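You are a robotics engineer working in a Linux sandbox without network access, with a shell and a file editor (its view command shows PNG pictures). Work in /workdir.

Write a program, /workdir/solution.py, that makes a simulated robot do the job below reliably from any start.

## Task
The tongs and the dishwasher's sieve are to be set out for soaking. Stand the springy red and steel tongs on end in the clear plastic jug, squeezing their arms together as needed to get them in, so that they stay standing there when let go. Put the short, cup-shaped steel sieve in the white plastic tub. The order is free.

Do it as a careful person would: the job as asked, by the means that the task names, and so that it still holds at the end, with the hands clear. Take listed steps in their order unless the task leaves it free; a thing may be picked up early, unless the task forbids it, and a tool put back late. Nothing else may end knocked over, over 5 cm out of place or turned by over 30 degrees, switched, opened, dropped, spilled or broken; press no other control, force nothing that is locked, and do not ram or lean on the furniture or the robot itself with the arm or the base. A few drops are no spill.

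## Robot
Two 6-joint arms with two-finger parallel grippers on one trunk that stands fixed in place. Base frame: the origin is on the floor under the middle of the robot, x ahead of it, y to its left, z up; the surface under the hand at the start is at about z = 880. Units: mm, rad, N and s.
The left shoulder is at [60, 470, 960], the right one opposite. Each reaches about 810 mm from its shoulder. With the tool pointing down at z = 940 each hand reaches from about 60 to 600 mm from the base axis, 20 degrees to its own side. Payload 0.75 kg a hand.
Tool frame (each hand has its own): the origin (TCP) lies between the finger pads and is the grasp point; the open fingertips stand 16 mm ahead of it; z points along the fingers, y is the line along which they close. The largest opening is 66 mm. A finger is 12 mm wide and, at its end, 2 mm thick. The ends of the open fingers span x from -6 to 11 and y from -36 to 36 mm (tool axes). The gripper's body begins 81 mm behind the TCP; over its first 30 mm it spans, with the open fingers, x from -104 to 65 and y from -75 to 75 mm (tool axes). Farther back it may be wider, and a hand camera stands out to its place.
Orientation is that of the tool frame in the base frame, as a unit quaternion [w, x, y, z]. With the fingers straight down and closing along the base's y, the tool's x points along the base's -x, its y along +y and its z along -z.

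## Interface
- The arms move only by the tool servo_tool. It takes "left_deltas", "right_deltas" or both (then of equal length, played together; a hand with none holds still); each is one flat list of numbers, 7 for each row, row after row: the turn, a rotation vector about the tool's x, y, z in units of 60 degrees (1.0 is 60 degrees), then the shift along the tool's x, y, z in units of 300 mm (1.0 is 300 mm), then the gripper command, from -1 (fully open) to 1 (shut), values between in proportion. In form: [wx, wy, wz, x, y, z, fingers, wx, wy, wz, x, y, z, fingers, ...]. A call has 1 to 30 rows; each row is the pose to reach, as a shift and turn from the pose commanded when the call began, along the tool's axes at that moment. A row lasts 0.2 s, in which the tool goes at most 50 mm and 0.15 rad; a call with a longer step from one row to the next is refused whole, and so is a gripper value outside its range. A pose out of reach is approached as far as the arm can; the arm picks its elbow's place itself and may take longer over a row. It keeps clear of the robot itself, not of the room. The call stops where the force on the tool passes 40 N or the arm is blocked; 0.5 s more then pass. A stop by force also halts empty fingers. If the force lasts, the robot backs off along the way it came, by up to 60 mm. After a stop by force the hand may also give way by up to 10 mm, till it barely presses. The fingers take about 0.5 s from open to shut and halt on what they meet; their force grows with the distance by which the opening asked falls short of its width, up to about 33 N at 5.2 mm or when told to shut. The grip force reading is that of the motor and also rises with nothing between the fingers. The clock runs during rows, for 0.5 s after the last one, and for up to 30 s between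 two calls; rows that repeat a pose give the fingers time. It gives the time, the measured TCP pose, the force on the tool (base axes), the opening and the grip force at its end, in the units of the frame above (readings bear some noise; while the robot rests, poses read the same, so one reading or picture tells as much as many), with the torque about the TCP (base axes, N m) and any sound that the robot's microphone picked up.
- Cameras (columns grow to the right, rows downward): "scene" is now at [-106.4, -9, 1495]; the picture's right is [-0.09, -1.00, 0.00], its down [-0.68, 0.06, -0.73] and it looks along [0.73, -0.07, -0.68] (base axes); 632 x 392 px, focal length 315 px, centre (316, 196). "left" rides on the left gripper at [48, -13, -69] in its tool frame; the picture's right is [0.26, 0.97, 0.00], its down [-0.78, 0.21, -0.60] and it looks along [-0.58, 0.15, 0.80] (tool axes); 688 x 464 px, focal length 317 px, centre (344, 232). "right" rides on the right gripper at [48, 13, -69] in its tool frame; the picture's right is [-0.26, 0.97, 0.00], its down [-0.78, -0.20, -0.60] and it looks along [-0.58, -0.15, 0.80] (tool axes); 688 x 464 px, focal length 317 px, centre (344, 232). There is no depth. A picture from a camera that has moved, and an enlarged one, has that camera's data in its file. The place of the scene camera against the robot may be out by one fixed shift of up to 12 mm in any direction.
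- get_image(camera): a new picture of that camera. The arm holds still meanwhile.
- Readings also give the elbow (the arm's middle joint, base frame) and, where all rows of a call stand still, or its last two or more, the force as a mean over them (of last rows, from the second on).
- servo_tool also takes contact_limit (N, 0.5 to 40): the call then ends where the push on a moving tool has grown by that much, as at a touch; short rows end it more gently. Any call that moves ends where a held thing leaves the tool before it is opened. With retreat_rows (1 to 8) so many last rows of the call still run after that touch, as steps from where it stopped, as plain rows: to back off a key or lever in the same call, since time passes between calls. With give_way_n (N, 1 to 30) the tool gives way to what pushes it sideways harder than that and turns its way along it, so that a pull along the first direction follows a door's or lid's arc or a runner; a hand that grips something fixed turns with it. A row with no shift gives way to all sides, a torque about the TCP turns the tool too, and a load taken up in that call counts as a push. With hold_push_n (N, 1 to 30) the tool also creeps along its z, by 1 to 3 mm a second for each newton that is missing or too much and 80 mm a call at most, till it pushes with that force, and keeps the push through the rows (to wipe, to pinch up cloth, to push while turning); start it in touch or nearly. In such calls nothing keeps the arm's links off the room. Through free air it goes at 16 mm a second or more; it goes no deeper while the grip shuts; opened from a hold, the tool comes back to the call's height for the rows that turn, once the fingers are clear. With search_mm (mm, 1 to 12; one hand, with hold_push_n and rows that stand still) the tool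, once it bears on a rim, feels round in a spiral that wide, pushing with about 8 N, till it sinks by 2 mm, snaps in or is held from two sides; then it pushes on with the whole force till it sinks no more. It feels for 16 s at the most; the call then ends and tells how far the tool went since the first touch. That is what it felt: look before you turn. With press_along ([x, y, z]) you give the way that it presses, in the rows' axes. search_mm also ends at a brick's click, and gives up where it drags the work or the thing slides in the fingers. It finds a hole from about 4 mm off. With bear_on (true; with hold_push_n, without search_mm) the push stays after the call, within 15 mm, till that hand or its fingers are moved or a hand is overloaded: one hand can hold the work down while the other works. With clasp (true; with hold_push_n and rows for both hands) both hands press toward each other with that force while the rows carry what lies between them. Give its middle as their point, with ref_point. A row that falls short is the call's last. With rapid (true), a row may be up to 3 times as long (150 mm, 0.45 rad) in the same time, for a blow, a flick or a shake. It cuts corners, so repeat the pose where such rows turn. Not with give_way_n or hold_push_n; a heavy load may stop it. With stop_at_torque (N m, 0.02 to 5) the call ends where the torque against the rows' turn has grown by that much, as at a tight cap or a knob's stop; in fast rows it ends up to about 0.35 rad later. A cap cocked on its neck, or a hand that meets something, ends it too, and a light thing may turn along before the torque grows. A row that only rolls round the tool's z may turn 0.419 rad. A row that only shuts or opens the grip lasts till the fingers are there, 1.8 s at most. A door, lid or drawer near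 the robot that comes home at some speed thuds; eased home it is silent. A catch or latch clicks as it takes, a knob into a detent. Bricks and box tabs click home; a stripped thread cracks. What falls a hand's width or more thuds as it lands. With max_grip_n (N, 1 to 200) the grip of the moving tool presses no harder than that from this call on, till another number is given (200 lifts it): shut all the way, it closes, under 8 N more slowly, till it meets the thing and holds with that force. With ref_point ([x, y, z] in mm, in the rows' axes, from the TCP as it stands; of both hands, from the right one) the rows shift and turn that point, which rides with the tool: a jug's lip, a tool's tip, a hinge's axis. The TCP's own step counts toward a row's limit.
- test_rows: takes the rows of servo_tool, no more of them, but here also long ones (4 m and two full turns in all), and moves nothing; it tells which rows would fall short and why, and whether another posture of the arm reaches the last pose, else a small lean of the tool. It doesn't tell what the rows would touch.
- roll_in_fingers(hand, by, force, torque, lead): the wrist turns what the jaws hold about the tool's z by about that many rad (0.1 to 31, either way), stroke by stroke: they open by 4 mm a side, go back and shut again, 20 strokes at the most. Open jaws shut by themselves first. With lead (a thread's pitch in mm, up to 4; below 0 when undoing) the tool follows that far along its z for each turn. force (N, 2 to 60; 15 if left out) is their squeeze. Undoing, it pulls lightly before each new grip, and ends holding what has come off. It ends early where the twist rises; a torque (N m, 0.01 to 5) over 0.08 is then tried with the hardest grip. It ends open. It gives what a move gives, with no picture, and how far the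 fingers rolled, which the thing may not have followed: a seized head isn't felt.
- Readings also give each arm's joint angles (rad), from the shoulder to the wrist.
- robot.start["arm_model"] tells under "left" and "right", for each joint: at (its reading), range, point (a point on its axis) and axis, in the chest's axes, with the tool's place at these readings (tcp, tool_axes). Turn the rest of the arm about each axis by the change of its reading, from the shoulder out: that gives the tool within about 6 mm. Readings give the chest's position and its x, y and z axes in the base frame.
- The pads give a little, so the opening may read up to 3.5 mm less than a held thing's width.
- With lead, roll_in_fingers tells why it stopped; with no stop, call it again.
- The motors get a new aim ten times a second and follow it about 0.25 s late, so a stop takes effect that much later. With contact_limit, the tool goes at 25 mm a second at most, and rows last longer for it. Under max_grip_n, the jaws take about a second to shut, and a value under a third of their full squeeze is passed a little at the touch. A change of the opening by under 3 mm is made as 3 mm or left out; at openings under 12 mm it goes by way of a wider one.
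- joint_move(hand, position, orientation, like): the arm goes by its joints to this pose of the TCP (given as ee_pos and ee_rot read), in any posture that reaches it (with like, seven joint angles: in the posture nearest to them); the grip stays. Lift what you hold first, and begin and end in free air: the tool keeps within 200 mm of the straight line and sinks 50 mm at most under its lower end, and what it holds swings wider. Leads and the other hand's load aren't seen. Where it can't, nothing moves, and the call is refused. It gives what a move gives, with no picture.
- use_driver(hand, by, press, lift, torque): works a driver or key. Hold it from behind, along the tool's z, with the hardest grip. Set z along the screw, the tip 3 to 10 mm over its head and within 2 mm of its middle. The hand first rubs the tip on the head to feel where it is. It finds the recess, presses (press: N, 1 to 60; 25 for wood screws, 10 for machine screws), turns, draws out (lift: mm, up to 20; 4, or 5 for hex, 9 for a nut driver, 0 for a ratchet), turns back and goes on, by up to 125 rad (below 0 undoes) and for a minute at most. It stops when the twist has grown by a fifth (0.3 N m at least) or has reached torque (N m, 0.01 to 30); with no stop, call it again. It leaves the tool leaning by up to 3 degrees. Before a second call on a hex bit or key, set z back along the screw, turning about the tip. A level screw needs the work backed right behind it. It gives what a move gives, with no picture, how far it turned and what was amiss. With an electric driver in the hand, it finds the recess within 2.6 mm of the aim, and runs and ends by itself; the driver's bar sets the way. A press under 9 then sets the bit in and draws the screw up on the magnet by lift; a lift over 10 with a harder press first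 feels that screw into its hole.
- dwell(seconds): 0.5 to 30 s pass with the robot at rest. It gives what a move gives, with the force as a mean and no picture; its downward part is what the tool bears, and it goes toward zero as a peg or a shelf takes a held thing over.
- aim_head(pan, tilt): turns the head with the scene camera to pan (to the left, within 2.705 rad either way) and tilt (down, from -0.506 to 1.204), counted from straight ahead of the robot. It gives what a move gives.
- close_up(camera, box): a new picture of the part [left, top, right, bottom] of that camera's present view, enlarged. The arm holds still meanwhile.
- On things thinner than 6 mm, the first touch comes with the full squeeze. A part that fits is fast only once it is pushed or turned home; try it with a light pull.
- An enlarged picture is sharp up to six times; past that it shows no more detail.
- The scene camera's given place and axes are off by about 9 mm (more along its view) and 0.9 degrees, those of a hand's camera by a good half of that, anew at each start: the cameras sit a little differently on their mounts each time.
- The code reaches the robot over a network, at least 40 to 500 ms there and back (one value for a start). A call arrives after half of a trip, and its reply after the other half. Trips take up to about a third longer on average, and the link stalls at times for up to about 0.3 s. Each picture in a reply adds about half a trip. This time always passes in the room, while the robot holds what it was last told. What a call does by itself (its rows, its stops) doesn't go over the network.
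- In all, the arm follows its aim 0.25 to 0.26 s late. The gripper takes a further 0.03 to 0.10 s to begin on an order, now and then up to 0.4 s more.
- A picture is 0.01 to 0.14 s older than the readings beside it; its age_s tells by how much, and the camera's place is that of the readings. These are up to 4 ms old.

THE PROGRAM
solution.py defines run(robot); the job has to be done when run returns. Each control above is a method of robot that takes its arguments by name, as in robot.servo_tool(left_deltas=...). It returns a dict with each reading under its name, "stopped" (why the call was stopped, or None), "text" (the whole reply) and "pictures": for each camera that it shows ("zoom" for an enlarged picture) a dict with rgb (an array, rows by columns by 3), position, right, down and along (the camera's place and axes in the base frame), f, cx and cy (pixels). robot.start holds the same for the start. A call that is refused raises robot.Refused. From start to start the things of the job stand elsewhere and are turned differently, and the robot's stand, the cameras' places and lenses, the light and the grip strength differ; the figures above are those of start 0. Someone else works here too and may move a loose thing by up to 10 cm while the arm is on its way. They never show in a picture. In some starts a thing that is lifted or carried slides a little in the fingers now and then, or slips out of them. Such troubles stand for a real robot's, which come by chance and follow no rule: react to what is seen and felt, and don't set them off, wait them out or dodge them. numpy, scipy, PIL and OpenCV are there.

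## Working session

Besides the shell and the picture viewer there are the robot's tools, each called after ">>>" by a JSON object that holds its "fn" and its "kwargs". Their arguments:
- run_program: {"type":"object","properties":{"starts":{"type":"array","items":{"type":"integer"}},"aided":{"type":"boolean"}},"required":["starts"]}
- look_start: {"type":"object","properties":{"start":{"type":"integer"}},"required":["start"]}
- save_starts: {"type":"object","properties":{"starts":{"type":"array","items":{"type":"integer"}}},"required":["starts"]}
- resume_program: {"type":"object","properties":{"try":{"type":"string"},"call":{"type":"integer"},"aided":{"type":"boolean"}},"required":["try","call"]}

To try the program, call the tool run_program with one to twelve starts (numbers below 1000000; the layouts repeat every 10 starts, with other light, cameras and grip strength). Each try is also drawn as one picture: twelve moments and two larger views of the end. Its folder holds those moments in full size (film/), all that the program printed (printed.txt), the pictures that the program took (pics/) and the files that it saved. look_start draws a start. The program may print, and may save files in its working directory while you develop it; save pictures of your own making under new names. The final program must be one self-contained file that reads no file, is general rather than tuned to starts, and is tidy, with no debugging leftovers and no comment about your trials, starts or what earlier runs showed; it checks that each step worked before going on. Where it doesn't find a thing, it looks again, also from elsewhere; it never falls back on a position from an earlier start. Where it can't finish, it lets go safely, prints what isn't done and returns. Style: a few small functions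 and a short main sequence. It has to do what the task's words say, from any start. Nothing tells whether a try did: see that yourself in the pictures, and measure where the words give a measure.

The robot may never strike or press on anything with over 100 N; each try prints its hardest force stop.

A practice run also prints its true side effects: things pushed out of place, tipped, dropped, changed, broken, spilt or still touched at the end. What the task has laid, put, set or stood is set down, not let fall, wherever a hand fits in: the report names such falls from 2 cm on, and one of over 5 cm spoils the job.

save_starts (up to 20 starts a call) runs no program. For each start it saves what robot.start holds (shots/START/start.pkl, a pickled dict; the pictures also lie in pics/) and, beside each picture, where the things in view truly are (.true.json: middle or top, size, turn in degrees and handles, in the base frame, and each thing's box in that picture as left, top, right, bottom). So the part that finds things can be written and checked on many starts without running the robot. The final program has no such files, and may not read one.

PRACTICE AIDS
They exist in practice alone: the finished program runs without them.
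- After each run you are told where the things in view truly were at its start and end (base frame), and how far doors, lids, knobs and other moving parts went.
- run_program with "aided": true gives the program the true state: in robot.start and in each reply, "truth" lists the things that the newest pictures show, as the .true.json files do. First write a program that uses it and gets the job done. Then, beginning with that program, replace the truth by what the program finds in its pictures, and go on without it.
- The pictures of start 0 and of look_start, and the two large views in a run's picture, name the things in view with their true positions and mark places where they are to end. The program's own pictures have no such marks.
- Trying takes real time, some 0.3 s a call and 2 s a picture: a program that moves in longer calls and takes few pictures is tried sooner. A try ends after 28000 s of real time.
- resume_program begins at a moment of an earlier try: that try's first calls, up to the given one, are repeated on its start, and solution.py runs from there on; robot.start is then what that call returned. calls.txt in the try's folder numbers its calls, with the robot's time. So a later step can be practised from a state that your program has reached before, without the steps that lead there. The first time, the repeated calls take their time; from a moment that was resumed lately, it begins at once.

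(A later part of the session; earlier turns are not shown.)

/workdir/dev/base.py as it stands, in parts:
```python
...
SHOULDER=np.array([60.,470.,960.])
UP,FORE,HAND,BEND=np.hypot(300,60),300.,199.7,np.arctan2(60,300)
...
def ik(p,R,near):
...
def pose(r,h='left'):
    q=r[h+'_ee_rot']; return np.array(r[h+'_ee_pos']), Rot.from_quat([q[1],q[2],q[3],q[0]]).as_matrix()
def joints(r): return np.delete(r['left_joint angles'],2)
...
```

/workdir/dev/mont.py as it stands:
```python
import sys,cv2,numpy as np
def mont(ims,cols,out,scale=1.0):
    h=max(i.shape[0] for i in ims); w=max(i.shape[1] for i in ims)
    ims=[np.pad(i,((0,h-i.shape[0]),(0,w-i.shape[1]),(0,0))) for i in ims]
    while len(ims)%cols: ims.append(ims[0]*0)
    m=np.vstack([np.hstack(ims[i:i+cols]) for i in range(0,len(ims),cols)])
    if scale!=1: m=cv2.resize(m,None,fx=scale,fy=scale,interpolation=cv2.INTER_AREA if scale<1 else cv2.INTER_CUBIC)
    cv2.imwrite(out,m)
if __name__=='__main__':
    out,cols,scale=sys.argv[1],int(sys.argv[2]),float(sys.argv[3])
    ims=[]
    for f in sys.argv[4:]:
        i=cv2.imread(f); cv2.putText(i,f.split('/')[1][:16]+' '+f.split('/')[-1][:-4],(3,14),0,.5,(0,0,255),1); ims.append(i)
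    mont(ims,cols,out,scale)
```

>>> {"fn": "run_program", "kwargs": {"starts": [0,1,2,3,4,5,6,7,8,9], "aided": true}}

```text
start 0: the program ran to its end; ended at 28 s after 29 calls; force stops 0; side effects: none; picture: runs/005_start0/film.png
truly, at the start (base frame, mm): serving tongs middle [336.0, 150.0, 877.0], turned -90.0 degrees; dosing jug middle [654.0, 56.0, 938.0], turned -144.0 degrees; tank sieve middle [441.0, 100.0, 912.0], turned 70.0 degrees; food tub middle [719.0, 227.0, 900.0], turned 177.0 degrees; tongs' arm middle [370.0, 150.0, 876.0], turned to -0.0 degrees (shut 0.0, open 15.0); fork drawer middle [396.0, -557.0, 737.0], slid to 0.0 (shut 0.0, open 368.0)
truly, at the end (base frame, mm): serving tongs middle [336.0, 150.0, 877.0], turned -90.0 degrees; dosing jug middle [654.0, 56.0, 938.0], turned -144.0 degrees; tank sieve middle [441.0, 100.0, 912.0], turned 70.0 degrees; food tub middle [719.0, 227.0, 900.0], turned 177.0 degrees; tongs' arm middle [370.0, 150.0, 876.0], turned to -0.0 degrees (shut 0.0, open 15.0); spray gun middle [745.0, 497.0, 1162.0], turned to 0.0 degrees (shut -35.0, open 35.0); spray gun trigger middle [745.0, 527.0, 1181.0], turned to -0.0 degrees (shut 0.0, open 7.0); swivel spout middle [746.0, 580.0, 1167.0], turned to 0.0 degrees (shut -50.0, open 4.0); big sponge middle [887.0, 317.0, 917.0]; fork drawer middle [396.0, -557.0, 737.0], slid to 0.0 (shut 0.0, open 368.0)
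truly, parts that move: tongs' arm turns from 0 (shut) to 15 (open) degrees: -0 at the start, -0 to -0 on the way, -0 at the end; fork drawer slides from 0 (shut) to 368 (open) mm: 0 at the start, 0 to 0 on the way, 0 at the end; spray gun turns from -35 (shut) to 35 (open) degrees: 0 at the start, 0 to 0 on the way, 0 at the end; spray gun trigger turns from 0 (shut) to 7 (open) degrees: -0 at the start, -0 to -0 on the way, -0 at the end; swivel spout turns from -50 (shut) to 4 (open) degrees: 0 at the start, 0 to 0 on the way, 0 at the end; cold tap head turns from 0 (shut) to 90 (open) degrees: 0 at the start, 0 to 0 on the way, 0 at the end; spout valve turns from 0 (shut) to 90 (open) degrees: 90 at the start, 90 to 90 on the way, 90 at the end; hot tap head turns from 0 (shut) to 90 (open) degrees: 0 at the start, 0 to 0 on the way, 0 at the end
590 every row is in reach
596 left hand would fall short: row 1 (row 1: the arm is stretched; short by 6.0 mm and 0.0 rad; no clear posture reaches the last pose from here)
600 left hand would fall short: row 1 (row 1: the arm is stretched; short by 11.0 mm and 0.0 rad; no clear posture reaches the last pose from here)
603 left hand would fall short: row 1 (row 1: the arm is stretched; short by 14.0 mm and 0.0 rad; no clear posture reaches the last pose from here)
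605 left hand would fall short: row 1 (row 1: the arm is stretched; short by 17.0 mm and 0.0 rad; no clear posture reaches the last pose from here)

start 1: the program ran to its end; ended at 44 s after 29 calls; force stops 0; side effects: none; picture: runs/005_start1/film.png
truly, at the start (base frame, mm): serving tongs middle [377.0, 37.0, 877.0], turned -95.0 degrees; dosing jug middle [543.0, -50.0, 938.0], turned -176.0 degrees; tank sieve middle [500.0, 91.0, 912.0], turned -107.0 degrees; food tub middle [704.0, 128.0, 900.0], turned 8.0 degrees; tongs' arm middle [411.0, 35.0, 876.0], turned to -0.0 degrees (shut 0.0, open 15.0)
truly, at the end (base frame, mm): serving tongs middle [377.0, 37.0, 877.0], turned -95.0 degrees; dosing jug middle [543.0, -50.0, 938.0], turned -176.0 degrees; tank sieve middle [500.0, 91.0, 912.0], turned -107.0 degrees; food tub middle [704.0, 128.0, 900.0], turned 8.0 degrees; spray gun middle [745.0, 397.0, 1162.0], turned to 0.0 degrees (shut -35.0, open 35.0); spray gun trigger middle [745.0, 427.0, 1181.0], turned to -0.0 degrees (shut 0.0, open 7.0); tongs' arm middle [411.0, 35.0, 876.0], turned to -0.0 degrees (shut 0.0, open 15.0); swivel spout middle [746.0, 480.0, 1167.0], turned to 0.0 degrees (shut -50.0, open 4.0); big sponge middle [887.0, 217.0, 917.0]; cold tap head middle [912.0, 386.0, 1013.0], turned to 0.0 degrees (shut 0.0, open 90.0)
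truly, parts that move: tongs' arm turns from 0 (shut) to 15 (open) degrees: -0 at the start, -0 to -0 on the way, -0 at the end; spray gun turns from -35 (shut) to 35 (open) degrees: 0 at the start, 0 to 0 on the way, 0 at the end; spray gun trigger turns from 0 (shut) to 7 (open) degrees: -0 at the start, -0 to -0 on the way, -0 at the end; swivel spout turns from -50 (shut) to 4 (open) degrees: 0 at the start, 0 to 0 on the way, 0 at the end; cold tap head turns from 0 (shut) to 90 (open) degrees: 0 at the start, 0 to 0 on the way, 0 at the end; spout valve turns from 0 (shut) to 90 (open) degrees: 90 at the start, 90 to 90 on the way, 90 at the end; hot tap head turns from 0 (shut) to 90 (open) degrees: 0 at the start, 0 to 0 on the way, 0 at the end
590 every row is in reach
596 every row is in reach
600 every row is in reach
603 every row is in reach
605 every row is in reach

start 2: the program ran to its end; ended at 37 s after 29 calls; force stops 0; side effects: none; picture: runs/005_start2/film.png
truly, at the start (base frame, mm): serving tongs middle [339.0, 171.0, 877.0], turned -91.0 degrees; dosing jug middle [503.0, 65.0, 938.0], turned 65.0 degrees; tank sieve middle [513.0, 223.0, 912.0], turned -2.0 degrees; food tub middle [713.0, 181.0, 900.0], turned -1.0 degrees; tongs' arm middle [373.0, 171.0, 876.0], turned to -0.0 degrees (shut 0.0, open 15.0); fork drawer middle [396.0, -557.0, 737.0], slid to 0.0 (shut 0.0, open 368.0)
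truly, at the end (base frame, mm): serving tongs middle [339.0, 171.0, 877.0], turned -91.0 degrees; dosing jug middle [503.0, 65.0, 938.0], turned 65.0 degrees; tank sieve middle [513.0, 223.0, 912.0], turned -2.0 degrees; food tub middle [713.0, 181.0, 900.0], turned -1.0 degrees; spray gun middle [745.0, 497.0, 1162.0], turned to 0.0 degrees (shut -35.0, open 35.0); spray gun trigger middle [745.0, 527.0, 1181.0], turned to -0.0 degrees (shut 0.0, open 7.0); swivel spout middle [746.0, 580.0, 1167.0], turned to 0.0 degrees (shut -50.0, open 4.0); tongs' arm middle [373.0, 171.0, 876.0], turned to -0.0 degrees (shut 0.0, open 15.0); big sponge middle [887.0, 317.0, 917.0]; cold tap head middle [912.0, 486.0, 1013.0], turned to 0.0 degrees (shut 0.0, open 90.0); spout valve middle [859.0, 594.0, 1241.0], turned to 90.0 degrees (shut 0.0, open 90.0); fork drawer middle [396.0, -557.0, 737.0], slid to 0.0 (shut 0.0, open 368.0)
truly, parts that move: tongs' arm turns from 0 (shut) to 15 (open) degrees: -0 at the start, -0 to -0 on the way, -0 at the end; fork drawer slides from 0 (shut) to 368 (open) mm: 0 at the start, 0 to 0 on the way, 0 at the end; spray gun turns from -35 (shut) to 35 (open) degrees: 0 at the start, 0 to 0 on the way, 0 at the end; spray gun trigger turns from 0 (shut) to 7 (open) degrees: -0 at the start, -0 to -0 on the way, -0 at the end; swivel spout turns from -50 (shut) to 4 (open) degrees: 0 at the start, 0 to 0 on the way, 0 at the end; cold tap head turns from 0 (shut) to 90 (open) degrees: 0 at the start, 0 to 0 on the way, 0 at the end; spout valve turns from 0 (shut) to 90 (open) degrees: 90 at the start, 90 to 90 on the way, 90 at the end
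590 left hand would fall short: row 1 (row 1: the arm is stretched; short by 29.0 mm and 0.0 rad; no clear posture reaches the last pose from here)
596 left hand would fall short: row 1 (row 1: the arm is stretched; short by 35.0 mm and 0.0 rad; no clear posture reaches the last pose from here)
600 left hand would fall short: row 1 (row 1: the arm is stretched; short by 40.0 mm and 0.0 rad; no clear posture reaches the last pose from here)
603 left hand would fall short: row 1 (row 1: the arm is stretched; short by 44.0 mm and 0.0 rad; no clear posture reaches the last pose from here)
605 left hand would fall short: row 1 (row 1: the arm is stretched; short by 46.0 mm and 0.0 rad; no clear posture reaches the last pose from here)

start 3: the program ran to its end; ended at 28 s after 29 calls; force stops 0; side effects: none; picture: runs/005_start3/film.png
truly, at the start (base frame, mm): serving tongs middle [336.0, 50.0, 877.0], turned -90.0 degrees; dosing jug middle [592.0, -48.0, 938.0], turned 12.0 degrees; tank sieve middle [431.0, 55.0, 912.0], turned -88.0 degrees; food tub middle [705.0, 110.0, 900.0], turned -2.0 degrees; tongs' arm middle [370.0, 50.0, 876.0], turned to -0.0 degrees (shut 0.0, open 15.0)
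truly, at the end (base frame, mm): serving tongs middle [336.0, 50.0, 877.0], turned -90.0 degrees; dosing jug middle [592.0, -48.0, 938.0], turned 12.0 degrees; tank sieve middle [431.0, 55.0, 912.0], turned -88.0 degrees; food tub middle [705.0, 110.0, 900.0], turned -2.0 degrees; spray gun middle [745.0, 397.0, 1162.0], turned to 0.0 degrees (shut -35.0, open 35.0); spray gun trigger middle [745.0, 427.0, 1181.0], turned to -0.0 degrees (shut 0.0, open 7.0); tongs' arm middle [370.0, 50.0, 876.0], turned to -0.0 degrees (shut 0.0, open 15.0); swivel spout middle [746.0, 480.0, 1167.0], turned to 0.0 degrees (shut -50.0, open 4.0); big sponge middle [887.0, 217.0, 917.0]; cold tap head middle [912.0, 386.0, 1013.0], turned to 0.0 degrees (shut 0.0, open 90.0)
truly, parts that move: tongs' arm turns from 0 (shut) to 15 (open) degrees: -0 at the start, -0 to -0 on the way, -0 at the end; swivel spout turns from -50 (shut) to 4 (open) degrees: 0 at the start, 0 to 0 on the way, 0 at the end; spray gun turns from -35 (shut) to 35 (open) degrees: 0 at the start, 0 to 0 on the way, 0 at the end; spray gun trigger turns from 0 (shut) to 7 (open) degrees: -0 at the start, -0 to -0 on the way, -0 at the end; cold tap head turns from 0 (shut) to 90 (open) degrees: 0 at the start, 0 to 0 on the way, 0 at the end; spout valve turns from 0 (shut) to 90 (open) degrees: 90 at the start, 90 to 90 on the way, 90 at the end; hot tap head turns from 0 (shut) to 90 (open) degrees: 0 at the start, 0 to 0 on the way, 0 at the end
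590 every row is in reach
596 every row is in reach
600 every row is in reach
603 every row is in reach
605 every row is in reach

start 4: the program ran to its end; ended at 36 s after 29 calls; force stops 0; side effects: none; picture: runs/005_start4/film.png
truly, at the start (base frame, mm): serving tongs middle [336.0, 100.0, 877.0], turned -90.0 degrees; dosing jug middle [451.0, 48.0, 938.0], turned 174.0 degrees; tank sieve middle [477.0, 196.0, 912.0], turned -89.0 degrees; food tub middle [648.0, 115.0, 900.0], turned 114.0 degrees; tongs' arm middle [370.0, 100.0, 876.0], turned to -0.0 degrees (shut 0.0, open 15.0)
truly, at the end (base frame, mm): serving tongs middle [336.0, 100.0, 877.0], turned -90.0 degrees; dosing jug middle [451.0, 48.0, 938.0], turned 174.0 degrees; tank sieve middle [477.0, 196.0, 912.0], turned -89.0 degrees; food tub middle [648.0, 115.0, 900.0], turned 114.0 degrees; tongs' arm middle [370.0, 100.0, 876.0], turned to -0.0 degrees (shut 0.0, open 15.0); spray gun middle [745.0, 447.0, 1162.0], turned to 0.0 degrees (shut -35.0, open 35.0); spray gun trigger middle [745.0, 477.0, 1181.0], turned to -0.0 degrees (shut 0.0, open 7.0); swivel spout middle [746.0, 530.0, 1167.0], turned to 0.0 degrees (shut -50.0, open 4.0); big sponge middle [887.0, 267.0, 917.0]
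truly, parts that move: tongs' arm turns from 0 (shut) to 15 (open) degrees: -0 at the start, -0 to -0 on the way, -0 at the end; spray gun turns from -35 (shut) to 35 (open) degrees: 0 at the start, 0 to 0 on the way, 0 at the end; spray gun trigger turns from 0 (shut) to 7 (open) degrees: -0 at the start, -0 to -0 on the way, -0 at the end; swivel spout turns from -50 (shut) to 4 (open) degrees: 0 at the start, 0 to 0 on the way, 0 at the end; cold tap head turns from 0 (shut) to 90 (open) degrees: 0 at the start, 0 to 0 on the way, 0 at the end
590 every row is in reach
596 every row is in reach
600 every row is in reach
603 every row is in reach
605 every row is in reach

start 5: the program ran to its end; ended at 33 s after 29 calls; force stops 0; side effects: none; picture: runs/005_start5/film.png
truly, at the start (base frame, mm): serving tongs middle [336.0, 150.0, 877.0], turned -90.0 degrees; dosing jug middle [462.0, 79.0, 938.0], turned 94.0 degrees; tank sieve middle [512.0, 243.0, 912.0], turned -32.0 degrees; food tub middle [713.0, 138.0, 900.0], turned 78.0 degrees; tongs' arm middle [370.0, 150.0, 876.0], turned to -0.0 degrees (shut 0.0, open 15.0); fork drawer middle [396.0, -557.0, 737.0], slid to 0.0 (shut 0.0, open 368.0)
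truly, at the end (base frame, mm): serving tongs middle [336.0, 150.0, 877.0], turned -90.0 degrees; dosing jug middle [462.0, 79.0, 938.0], turned 94.0 degrees; tank sieve middle [512.0, 243.0, 912.0], turned -32.0 degrees; food tub middle [713.0, 138.0, 900.0], turned 78.0 degrees; spray gun middle [745.0, 497.0, 1162.0], turned to 0.0 degrees (shut -35.0, open 35.0); spray gun trigger middle [745.0, 527.0, 1181.0], turned to -0.0 degrees (shut 0.0, open 7.0); big sponge middle [887.0, 317.0, 917.0]; swivel spout middle [746.0, 580.0, 1167.0], turned to 0.0 degrees (shut -50.0, open 4.0); cold tap head middle [912.0, 486.0, 1013.0], turned to 0.0 degrees (shut 0.0, open 90.0); glove scrap middle [865.0, 548.0, 907.0]; tongs' arm middle [370.0, 150.0, 876.0], turned to -0.0 degrees (shut 0.0, open 15.0); spout valve middle [859.0, 594.0, 1241.0], turned to 90.0 degrees (shut 0.0, open 90.0); hot tap head middle [912.0, 642.0, 1013.0], turned to 0.0 degrees (shut 0.0, open 90.0); fork drawer middle [396.0, -557.0, 737.0], slid to 0.0 (shut 0.0, open 368.0)
truly, parts that move: tongs' arm turns from 0 (shut) to 15 (open) degrees: -0 at the start, -0 to -0 on the way, -0 at the end; fork drawer slides from 0 (shut) to 368 (open) mm: 0 at the start, 0 to 0 on the way, 0 at the end; spray gun turns from -35 (shut) to 35 (open) degrees: 0 at the start, 0 to 0 on the way, 0 at the end; spray gun trigger turns from 0 (shut) to 7 (open) degrees: -0 at the start, -0 to -0 on the way, -0 at the end; swivel spout turns from -50 (shut) to 4 (open) degrees: 0 at the start, 0 to 0 on the way, 0 at the end; cold tap head turns from 0 (shut) to 90 (open) degrees: 0 at the start, 0 to 0 on the way, 0 at the end; spout valve turns from 0 (shut) to 90 (open) degrees: 90 at the start, 90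 to 90 on the way, 90 at the end; hot tap head turns from 0 (shut) to 90 (open) degrees: 0 at the start, 0 to 0 on the way, 0 at the end
590 left hand would fall short: row 1 (row 1: the arm is stretched; short by 112.0 mm and 0.0 rad; no clear posture reaches the last pose from here)
596 left hand would fall short: row 1 (row 1: the arm is stretched; short by 119.0 mm and 0.0 rad; no clear posture reaches the last pose from here)
600 left hand would fall short: row 1 (row 1: the arm is stretched; short by 123.0 mm and 0.0 rad; no clear posture reaches the last pose from here)
603 left hand would fall short: row 1 (row 1: the arm is stretched; short by 126.0 mm and 0.0 rad; no clear posture reaches the last pose from here)
605 left hand would fall short: row 1 (row 1: the arm is stretched; short by 128.0 mm and 0.0 rad; no clear posture reaches the last pose from here)

start 6: the program ran to its end; ended at 26 s after 29 calls; force stops 0; side effects: none; picture: runs/005_start6/film.png
truly, at the start (base frame, mm): serving tongs middle [336.0, 50.0, 877.0], turned -90.0 degrees; dosing jug middle [560.0, -54.0, 938.0], turned -90.0 degrees; tank sieve middle [427.0, 21.0, 912.0], turned 53.0 degrees; food tub middle [667.0, 119.0, 900.0], turned -13.0 degrees; swivel spout middle [746.0, 480.0, 1167.0], turned to 0.0 degrees (shut -50.0, open 4.0); spray gun trigger middle [745.0, 427.0, 1181.0], turned to -0.0 degrees (shut 0.0, open 7.0)
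truly, at the end (base frame, mm): serving tongs middle [336.0, 50.0, 877.0], turned -90.0 degrees; dosing jug middle [560.0, -54.0, 938.0], turned -90.0 degrees; tank sieve middle [427.0, 21.0, 912.0], turned 53.0 degrees; food tub middle [667.0, 119.0, 900.0], turned -13.0 degrees; spray gun middle [745.0, 397.0, 1162.0], turned to 0.0 degrees (shut -35.0, open 35.0); spray gun trigger middle [745.0, 427.0, 1181.0], turned to -0.0 degrees (shut 0.0, open 7.0); tongs' arm middle [370.0, 50.0, 876.0], turned to -0.0 degrees (shut 0.0, open 15.0); swivel spout middle [746.0, 480.0, 1167.0], turned to 0.0 degrees (shut -50.0, open 4.0); big sponge middle [887.0, 217.0, 917.0]; cold tap head middle [912.0, 386.0, 1013.0], turned to 0.0 degrees (shut 0.0, open 90.0)
truly, parts that move: swivel spout turns from -50 (shut) to 4 (open) degrees: 0 at the start, 0 to 0 on the way, 0 at the end; spray gun trigger turns from 0 (shut) to 7 (open) degrees: -0 at the start, -0 to -0 on the way, -0 at the end; spray gun turns from -35 (shut) to 35 (open) degrees: 0 at the start, 0 to 0 on the way, 0 at the end; tongs' arm turns from 0 (shut) to 15 (open) degrees: -0 at the start, -0 to -0 on the way, -0 at the end; cold tap head turns from 0 (shut) to 90 (open) degrees: 0 at the start, 0 to 0 on the way, 0 at the end; spout valve turns from 0 (shut) to 90 (open) degrees: 90 at the start, 90 to 90 on the way, 90 at the end
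590 every row is in reach
596 every row is in reach
600 every row is in reach
603 every row is in reach
605 every row is in reach

start 7: the program ran to its end; ended at 37 s after 29 calls; force stops 0; side effects: none; picture: runs/005_start7/film.png
truly, at the start (base frame, mm): serving tongs middle [404.0, 198.0, 877.0], turned -92.0 degrees; dosing jug middle [539.0, 58.0, 938.0], turned 170.0 degrees; tank sieve middle [511.0, 215.0, 912.0], turned 64.0 degrees; food tub middle [719.0, 186.0, 900.0], turned 178.0 degrees; tongs' arm middle [438.0, 198.0, 876.0], turned to -0.0 degrees (shut 0.0, open 15.0); fork drawer middle [396.0, -557.0, 737.0], slid to 0.0 (shut 0.0, open 368.0)
truly, at the end (base frame, mm): serving tongs middle [404.0, 198.0, 877.0], turned -92.0 degrees; dosing jug middle [539.0, 58.0, 938.0], turned 170.0 degrees; tank sieve middle [511.0, 215.0, 912.0], turned 64.0 degrees; food tub middle [719.0, 186.0, 900.0], turned 178.0 degrees; tongs' arm middle [438.0, 198.0, 876.0], turned to -0.0 degrees (shut 0.0, open 15.0); spray gun middle [745.0, 497.0, 1162.0], turned to 0.0 degrees (shut -35.0, open 35.0); spray gun trigger middle [745.0, 527.0, 1181.0], turned to -0.0 degrees (shut 0.0, open 7.0); swivel spout middle [746.0, 580.0, 1167.0], turned to 0.0 degrees (shut -50.0, open 4.0); big sponge middle [887.0, 317.0, 917.0]; fork drawer middle [396.0, -557.0, 737.0], slid to 0.0 (shut 0.0, open 368.0)
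truly, parts that move: tongs' arm turns from 0 (shut) to 15 (open) degrees: -0 at the start, -0 to -0 on the way, -0 at the end; fork drawer slides from 0 (shut) to 368 (open) mm: 0 at the start, 0 to 0 on the way, 0 at the end; spray gun turns from -35 (shut) to 35 (open) degrees: 0 at the start, 0 to 0 on the way, 0 at the end; spray gun trigger turns from 0 (shut) to 7 (open) degrees: -0 at the start, -0 to -0 on the way, -0 at the end; swivel spout turns from -50 (shut) to 4 (open) degrees: 0 at the start, 0 to 0 on the way, 0 at the end; cold tap head turns from 0 (shut) to 90 (open) degrees: 0 at the start, 0 to 0 on the way, 0 at the end; spout valve turns from 0 (shut) to 90 (open) degrees: 90 at the start, 90 to 90 on the way, 90 at the end
590 every row is in reach
596 every row is in reach
600 every row is in reach
603 left hand would fall short: row 1 (row 1: the arm is stretched; short by 6.0 mm and 0.0 rad; no clear posture reaches the last pose from here)
605 left hand would fall short: row 1 (row 1: the arm is stretched; short by 8.0 mm and 0.0 rad; no clear posture reaches the last pose from here)

start 8: the program ran to its end; ended at 36 s after 29 calls; force stops 0; side effects: none; picture: runs/005_start8/film.png
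truly, at the start (base frame, mm): serving tongs middle [336.0, 50.0, 877.0], turned -90.0 degrees; dosing jug middle [650.0, -43.0, 938.0], turned 32.0 degrees; tank sieve middle [448.0, 42.0, 912.0], turned 177.0 degrees; food tub middle [719.0, 134.0, 900.0], turned 0.0 degrees; tongs' arm middle [370.0, 50.0, 876.0], turned to -0.0 degrees (shut 0.0, open 15.0)
truly, at the end (base frame, mm): serving tongs middle [336.0, 50.0, 877.0], turned -90.0 degrees; dosing jug middle [650.0, -43.0, 938.0], turned 32.0 degrees; tank sieve middle [448.0, 42.0, 912.0], turned 177.0 degrees; food tub middle [719.0, 134.0, 900.0], turned 0.0 degrees; spray gun middle [745.0, 397.0, 1162.0], turned to 0.0 degrees (shut -35.0, open 35.0); spray gun trigger middle [745.0, 427.0, 1181.0], turned to -0.0 degrees (shut 0.0, open 7.0); tongs' arm middle [370.0, 50.0, 876.0], turned to -0.0 degrees (shut 0.0, open 15.0); swivel spout middle [746.0, 480.0, 1167.0], turned to 0.0 degrees (shut -50.0, open 4.0); big sponge middle [887.0, 217.0, 917.0]; cold tap head middle [912.0, 386.0, 1013.0], turned to 0.0 degrees (shut 0.0, open 90.0)
truly, parts that move: tongs' arm turns from 0 (shut) to 15 (open) degrees: -0 at the start, -0 to -0 on the way, -0 at the end; spray gun turns from -35 (shut) to 35 (open) degrees: 0 at the start, 0 to 0 on the way, 0 at the end; swivel spout turns from -50 (shut) to 4 (open) degrees: 0 at the start, 0 to 0 on the way, 0 at the end; spray gun trigger turns from 0 (shut) to 7 (open) degrees: -0 at the start, -0 to -0 on the way, -0 at the end; cold tap head turns from 0 (shut) to 90 (open) degrees: 0 at the start, 0 to 0 on the way, 0 at the end; spout valve turns from 0 (shut) to 90 (open) degrees: 90 at the start, 90 to 90 on the way, 90 at the end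; hot tap head turns from 0 (shut) to 90 (open) degrees: 0 at the start, 0 to 0 on the way, 0 at the end
590 every row is in reach
596 every row is in reach
600 every row is in reach
603 every row is in reach
605 every row is in reach

start 9: the program ran to its end; ended at 30 s after 29 calls; force stops 0; side effects: none; picture: runs/005_start9/film.png
truly, at the start (base frame, mm): serving tongs middle [336.0, 150.0, 877.0], turned -90.0 degrees; dosing jug middle [522.0, 51.0, 938.0], turned -100.0 degrees; tank sieve middle [419.0, 207.0, 912.0], turned 92.0 degrees; food tub middle [730.0, 173.0, 900.0], turned -87.0 degrees; tongs' arm middle [370.0, 150.0, 876.0], turned to -0.0 degrees (shut 0.0, open 15.0); fork drawer middle [396.0, -557.0, 737.0], slid to 0.0 (shut 0.0, open 368.0)
truly, at the end (base frame, mm): serving tongs middle [336.0, 150.0, 877.0], turned -90.0 degrees; dosing jug middle [522.0, 51.0, 938.0], turned -100.0 degrees; tank sieve middle [419.0, 207.0, 912.0], turned 92.0 degrees; food tub middle [730.0, 173.0, 900.0], turned -87.0 degrees; spray gun middle [745.0, 497.0, 1162.0], turned to 0.0 degrees (shut -35.0, open 35.0); spray gun trigger middle [745.0, 527.0, 1181.0], turned to -0.0 degrees (shut 0.0, open 7.0); swivel spout middle [746.0, 580.0, 1167.0], turned to 0.0 degrees (shut -50.0, open 4.0); tongs' arm middle [370.0, 150.0, 876.0], turned to -0.0 degrees (shut 0.0, open 15.0); big sponge middle [887.0, 317.0, 917.0]; cold tap head middle [912.0, 486.0, 1013.0], turned to 0.0 degrees (shut 0.0, open 90.0); spout valve middle [859.0, 594.0, 1241.0], turned to 90.0 degrees (shut 0.0, open 90.0); fork drawer middle [396.0, -557.0, 737.0], slid to 0.0 (shut 0.0, open 368.0)
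truly, parts that move: tongs' arm turns from 0 (shut) to 15 (open) degrees: -0 at the start, -0 to -0 on the way, -0 at the end; fork drawer slides from 0 (shut) to 368 (open) mm: 0 at the start, 0 to 0 on the way, 0 at the end; spray gun turns from -35 (shut) to 35 (open) degrees: 0 at the start, 0 to 0 on the way, 0 at the end; spray gun trigger turns from 0 (shut) to 7 (open) degrees: -0 at the start, -0 to -0 on the way, -0 at the end; swivel spout turns from -50 (shut) to 4 (open) degrees: 0 at the start, 0 to 0 on the way, 0 at the end; cold tap head turns from 0 (shut) to 90 (open) degrees: 0 at the start, 0 to 0 on the way, 0 at the end; spout valve turns from 0 (shut) to 90 (open) degrees: 90 at the start, 90 to 90 on the way, 90 at the end
590 left hand would fall short: row 1 (row 1: the arm is stretched; short by 40.0 mm and 0.0 rad; no clear posture reaches the last pose from here)
596 left hand would fall short: row 1 (row 1: the arm is stretched; short by 46.0 mm and 0.0 rad; no clear posture reaches the last pose from here)
600 left hand would fall short: row 1 (row 1: the arm is stretched; short by 52.0 mm and 0.0 rad; no clear posture reaches the last pose from here)
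603 left hand would fall short: row 1 (row 1: the arm is stretched; short by 55.0 mm and 0.0 rad; no clear posture reaches the last pose from here)
605 left hand would fall short: row 1 (row 1: the arm is stretched; short by 57.0 mm and 0.0 rad; no clear posture reaches the last pose from here)
```

```bash
cd /workdir; python3 - <<'EOF'
import sys; sys.path.insert(0,'dev')
from base import *
from mont import mont
np.set_printoptions(precision=2,suppress=True,linewidth=200)
ims=[];ims2=[]
for s in range(10):
    S=pickle.load(open(f'runs/005_start{s}/shots.pkl','rb'))
    if s in(5,9,1):
      for x in S:
        if x['tag'][0]=='h':
            q=joints(x['r']); p,R=pose(x['r'])
            print(s,x['tag'],p,q,np.linalg.norm(p-R[:,2]*HAND-SHOULDER).round())
    if s<9: ims.append(S[1]['pic']['rgb'][...,::-1])
    if s in (3,): ims2+=[x['pic']['rgb'][...,::-1] for x in S[6:]]
print(S[1]['r']['text'][:600]); print(S[1]['r'].keys())
mont(ims,3,'dev/a.png'); mont(ims2,3,'dev/b.png',.8)
EOF
cat runs/005_start5/calls.txt | tr '\n' ';'
```

```text
1 1.7 s servo_tool;2 3.0 s aim_head;3 3.2 s get_image;4 3.6 s close_up;5 4.0 s close_up;6 4.4 s close_up;7 4.8 s close_up;8 5.2 s close_up;9 8.4 s servo_tool;10 8.7 s get_image;11 11.2 s servo_tool;12 11.4 s get_image;13 13.3 s servo_tool;14 13.6 s get_image;15 15.9 s servo_tool;16 16.1 s get_image;17 19.4 s servo_tool;18 19.7 s get_image;19 22.7 s servo_tool;20 22.9 s get_image;21 24.2 s servo_tool;22 24.5 s get_image;23 28.0 s servo_tool;24 31.6 s servo_tool;25 31.9 s test_rows;26 32.2 s test_rows;27 32.4 s test_rows;28 32.7 s test_rows;29 32.9 s test_rows;Traceback (most recent call last):
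  File "<stdin>", line 11, in <module>
  File "/workdir/dev/base.py", line 27, in joints
    def joints(r): return np.delete(r['left_joint angles'],2)
                                    ~^^^^^^^^^^^^^^^^^^^^^
KeyError: 'left_joint angles'
```

View /workdir/dev/a.png

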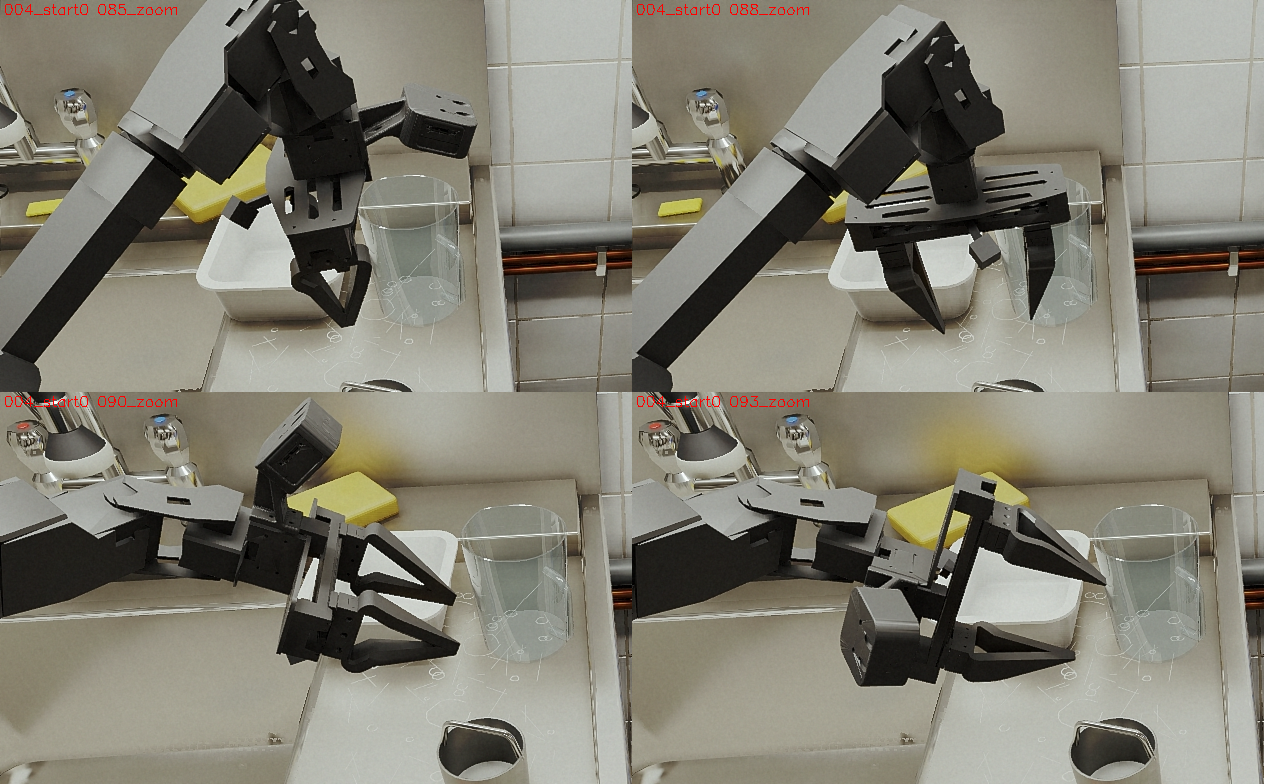

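View /workdir/dev/b.png

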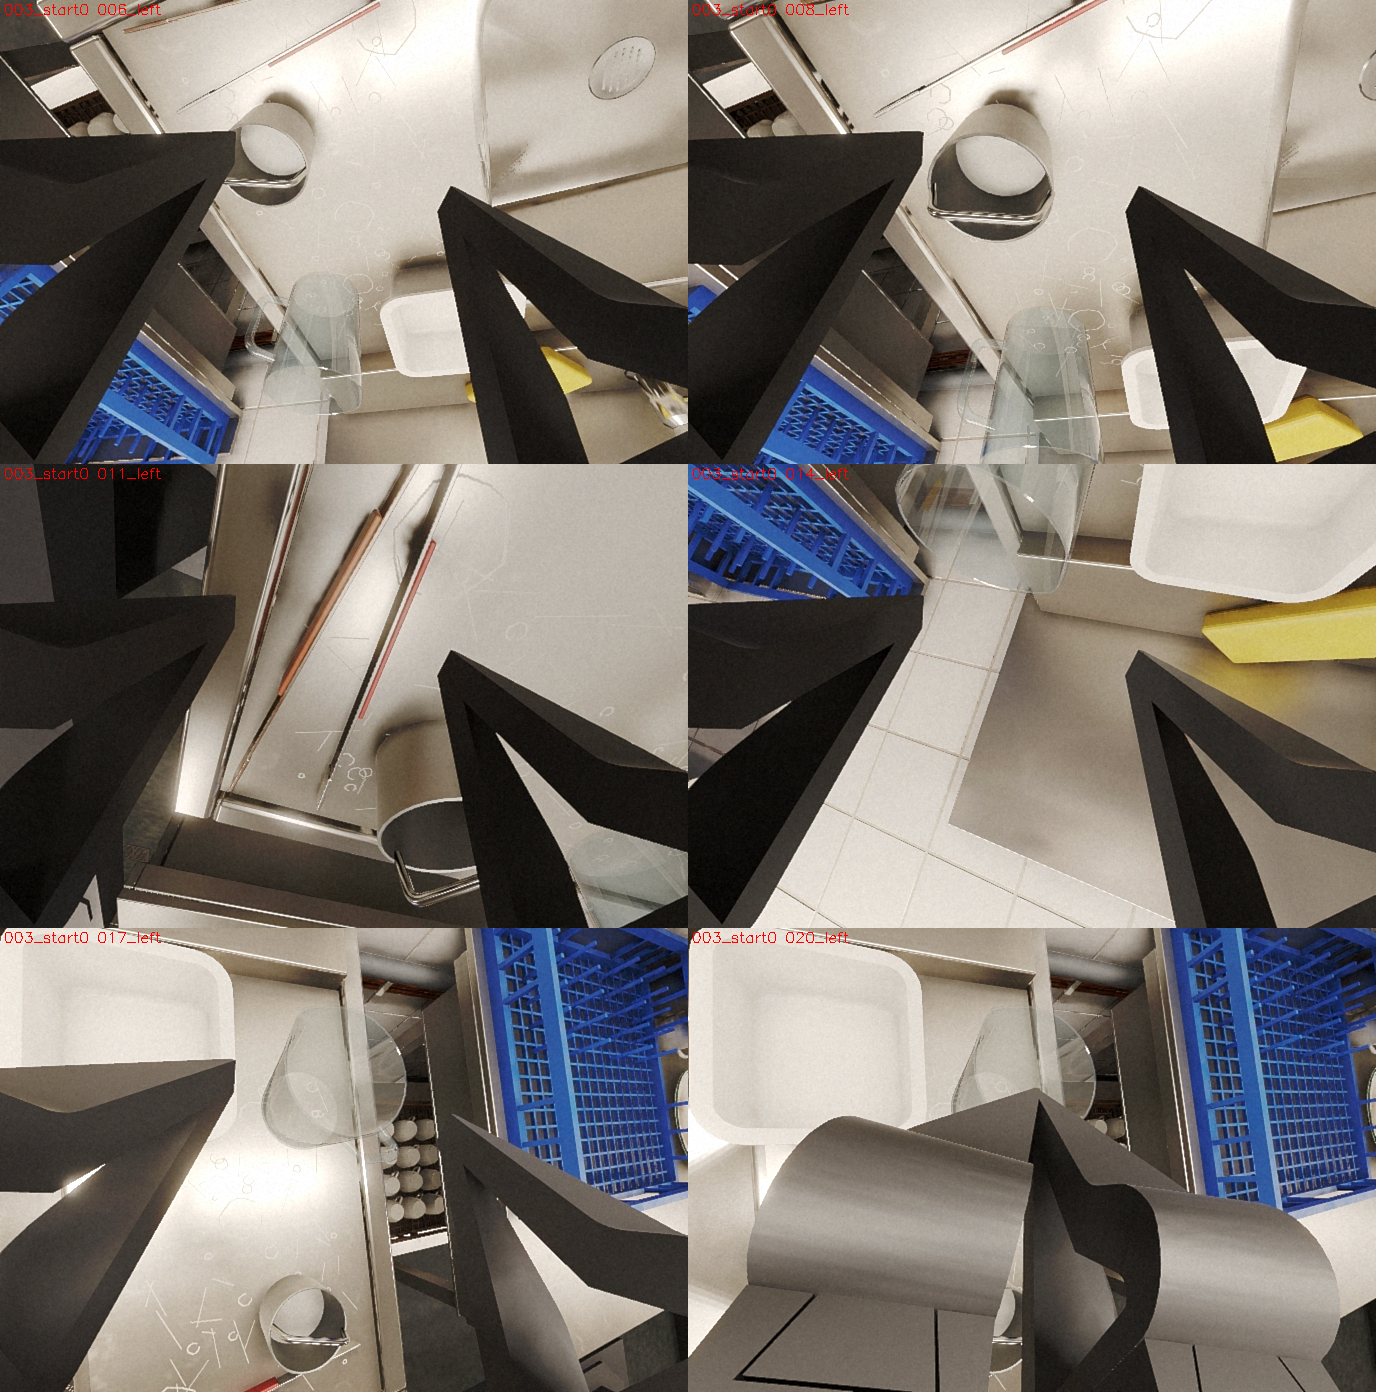

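```bash
cd /workdir; cat >> dev/base.py <<'EOF'
def camR(c): return np.stack([c['right'],c['down'],c['along']],1)
EOF
python3 - <<'EOF'
import sys; sys.path.insert(0,'dev')
from base import *
from mont import mont
np.set_printoptions(precision=3,suppress=True,linewidth=200)
M=[]
for s in range(20):
    d=pickle.load(open(f'shots/{s}/start.pkl','rb')); p,R=pose(d); c=d['pictures']['left']
    M.append(np.c_[R.T@camR(c),R.T@(c['position']-p)])
print(np.mean(M,0),np.std(M,0).max(0)); M=np.mean(M,0)
ims=[];ims2=[]
for s in range(10):
    S=pickle.load(open(f'runs/005_start{s}/shots.pkl','rb'))
    if s in(5,):
      q=np.zeros(6); q[4]=1
      for x in S:
        if x['tag'][0]=='h':
            R=camR(x['pic'])@M[:,:3].T; p=x['pic']['position']-R@M[:,3]; q=ik(p,R,q)
            print(s,x['tag'],p,q,np.linalg.norm(p-R[:,2]*HAND-SHOULDER).round())
    if s<6: ims.append(S[1]['pic']['rgb'][...,::-1])
    if s in (3,): ims2+=[x['pic']['rgb'][...,::-1] for x in S[6:12]]
print(S[1]['r']['text'][:300]); print(S[1]['r'].keys())
mont(ims,3,'dev/a.png'); mont(ims2,3,'dev/b.png',.8)
EOF
```

```text
[[  0.256  -0.776  -0.577  47.761]
 [  0.967   0.205   0.153 -12.659]
 [  0.     -0.597   0.802 -68.175]] [0.001 0.001 0.001 0.807]
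5 h_tongs [ 288.641  257.066 1066.07 ] [ 0.681 -0.248  1.828  0.109  1.426 -0.704] 416.0
5 h_sieve [ 393.427  275.422 1070.167] [ 0.535 -0.077  1.648 -0.014  1.321  0.062] 453.0
5 h_tub [ 524.626  200.052 1058.22 ] [ 0.537  0.284  1.28  -0.032  1.078  0.07 ] 519.0
5 h_jug [ 324.56   175.951 1065.711] [ 0.859 -0.193  1.847 -0.05   0.991  0.104] 411.0
5 h_tub2 [ 583.018  290.031 1054.636] [ 0.269  0.15   1.674  0.431  0.424 -2.088] 448.0
5 h_tub3 [ 599.736  248.092 1056.509] [ 0.366  0.211  1.669  0.376  0.191 -3.065] 449.0
5 h_jug2 [ 560.262  231.652 1053.934] [ 0.423  0.124  1.79   0.369  0.168 -3.062] 424.0
2.49 times; it has an f, cx and cy of its own
dict_keys(['stopped', 'text', '2.49 times; it has an f, cx and cy of its own', 'truth'])
```

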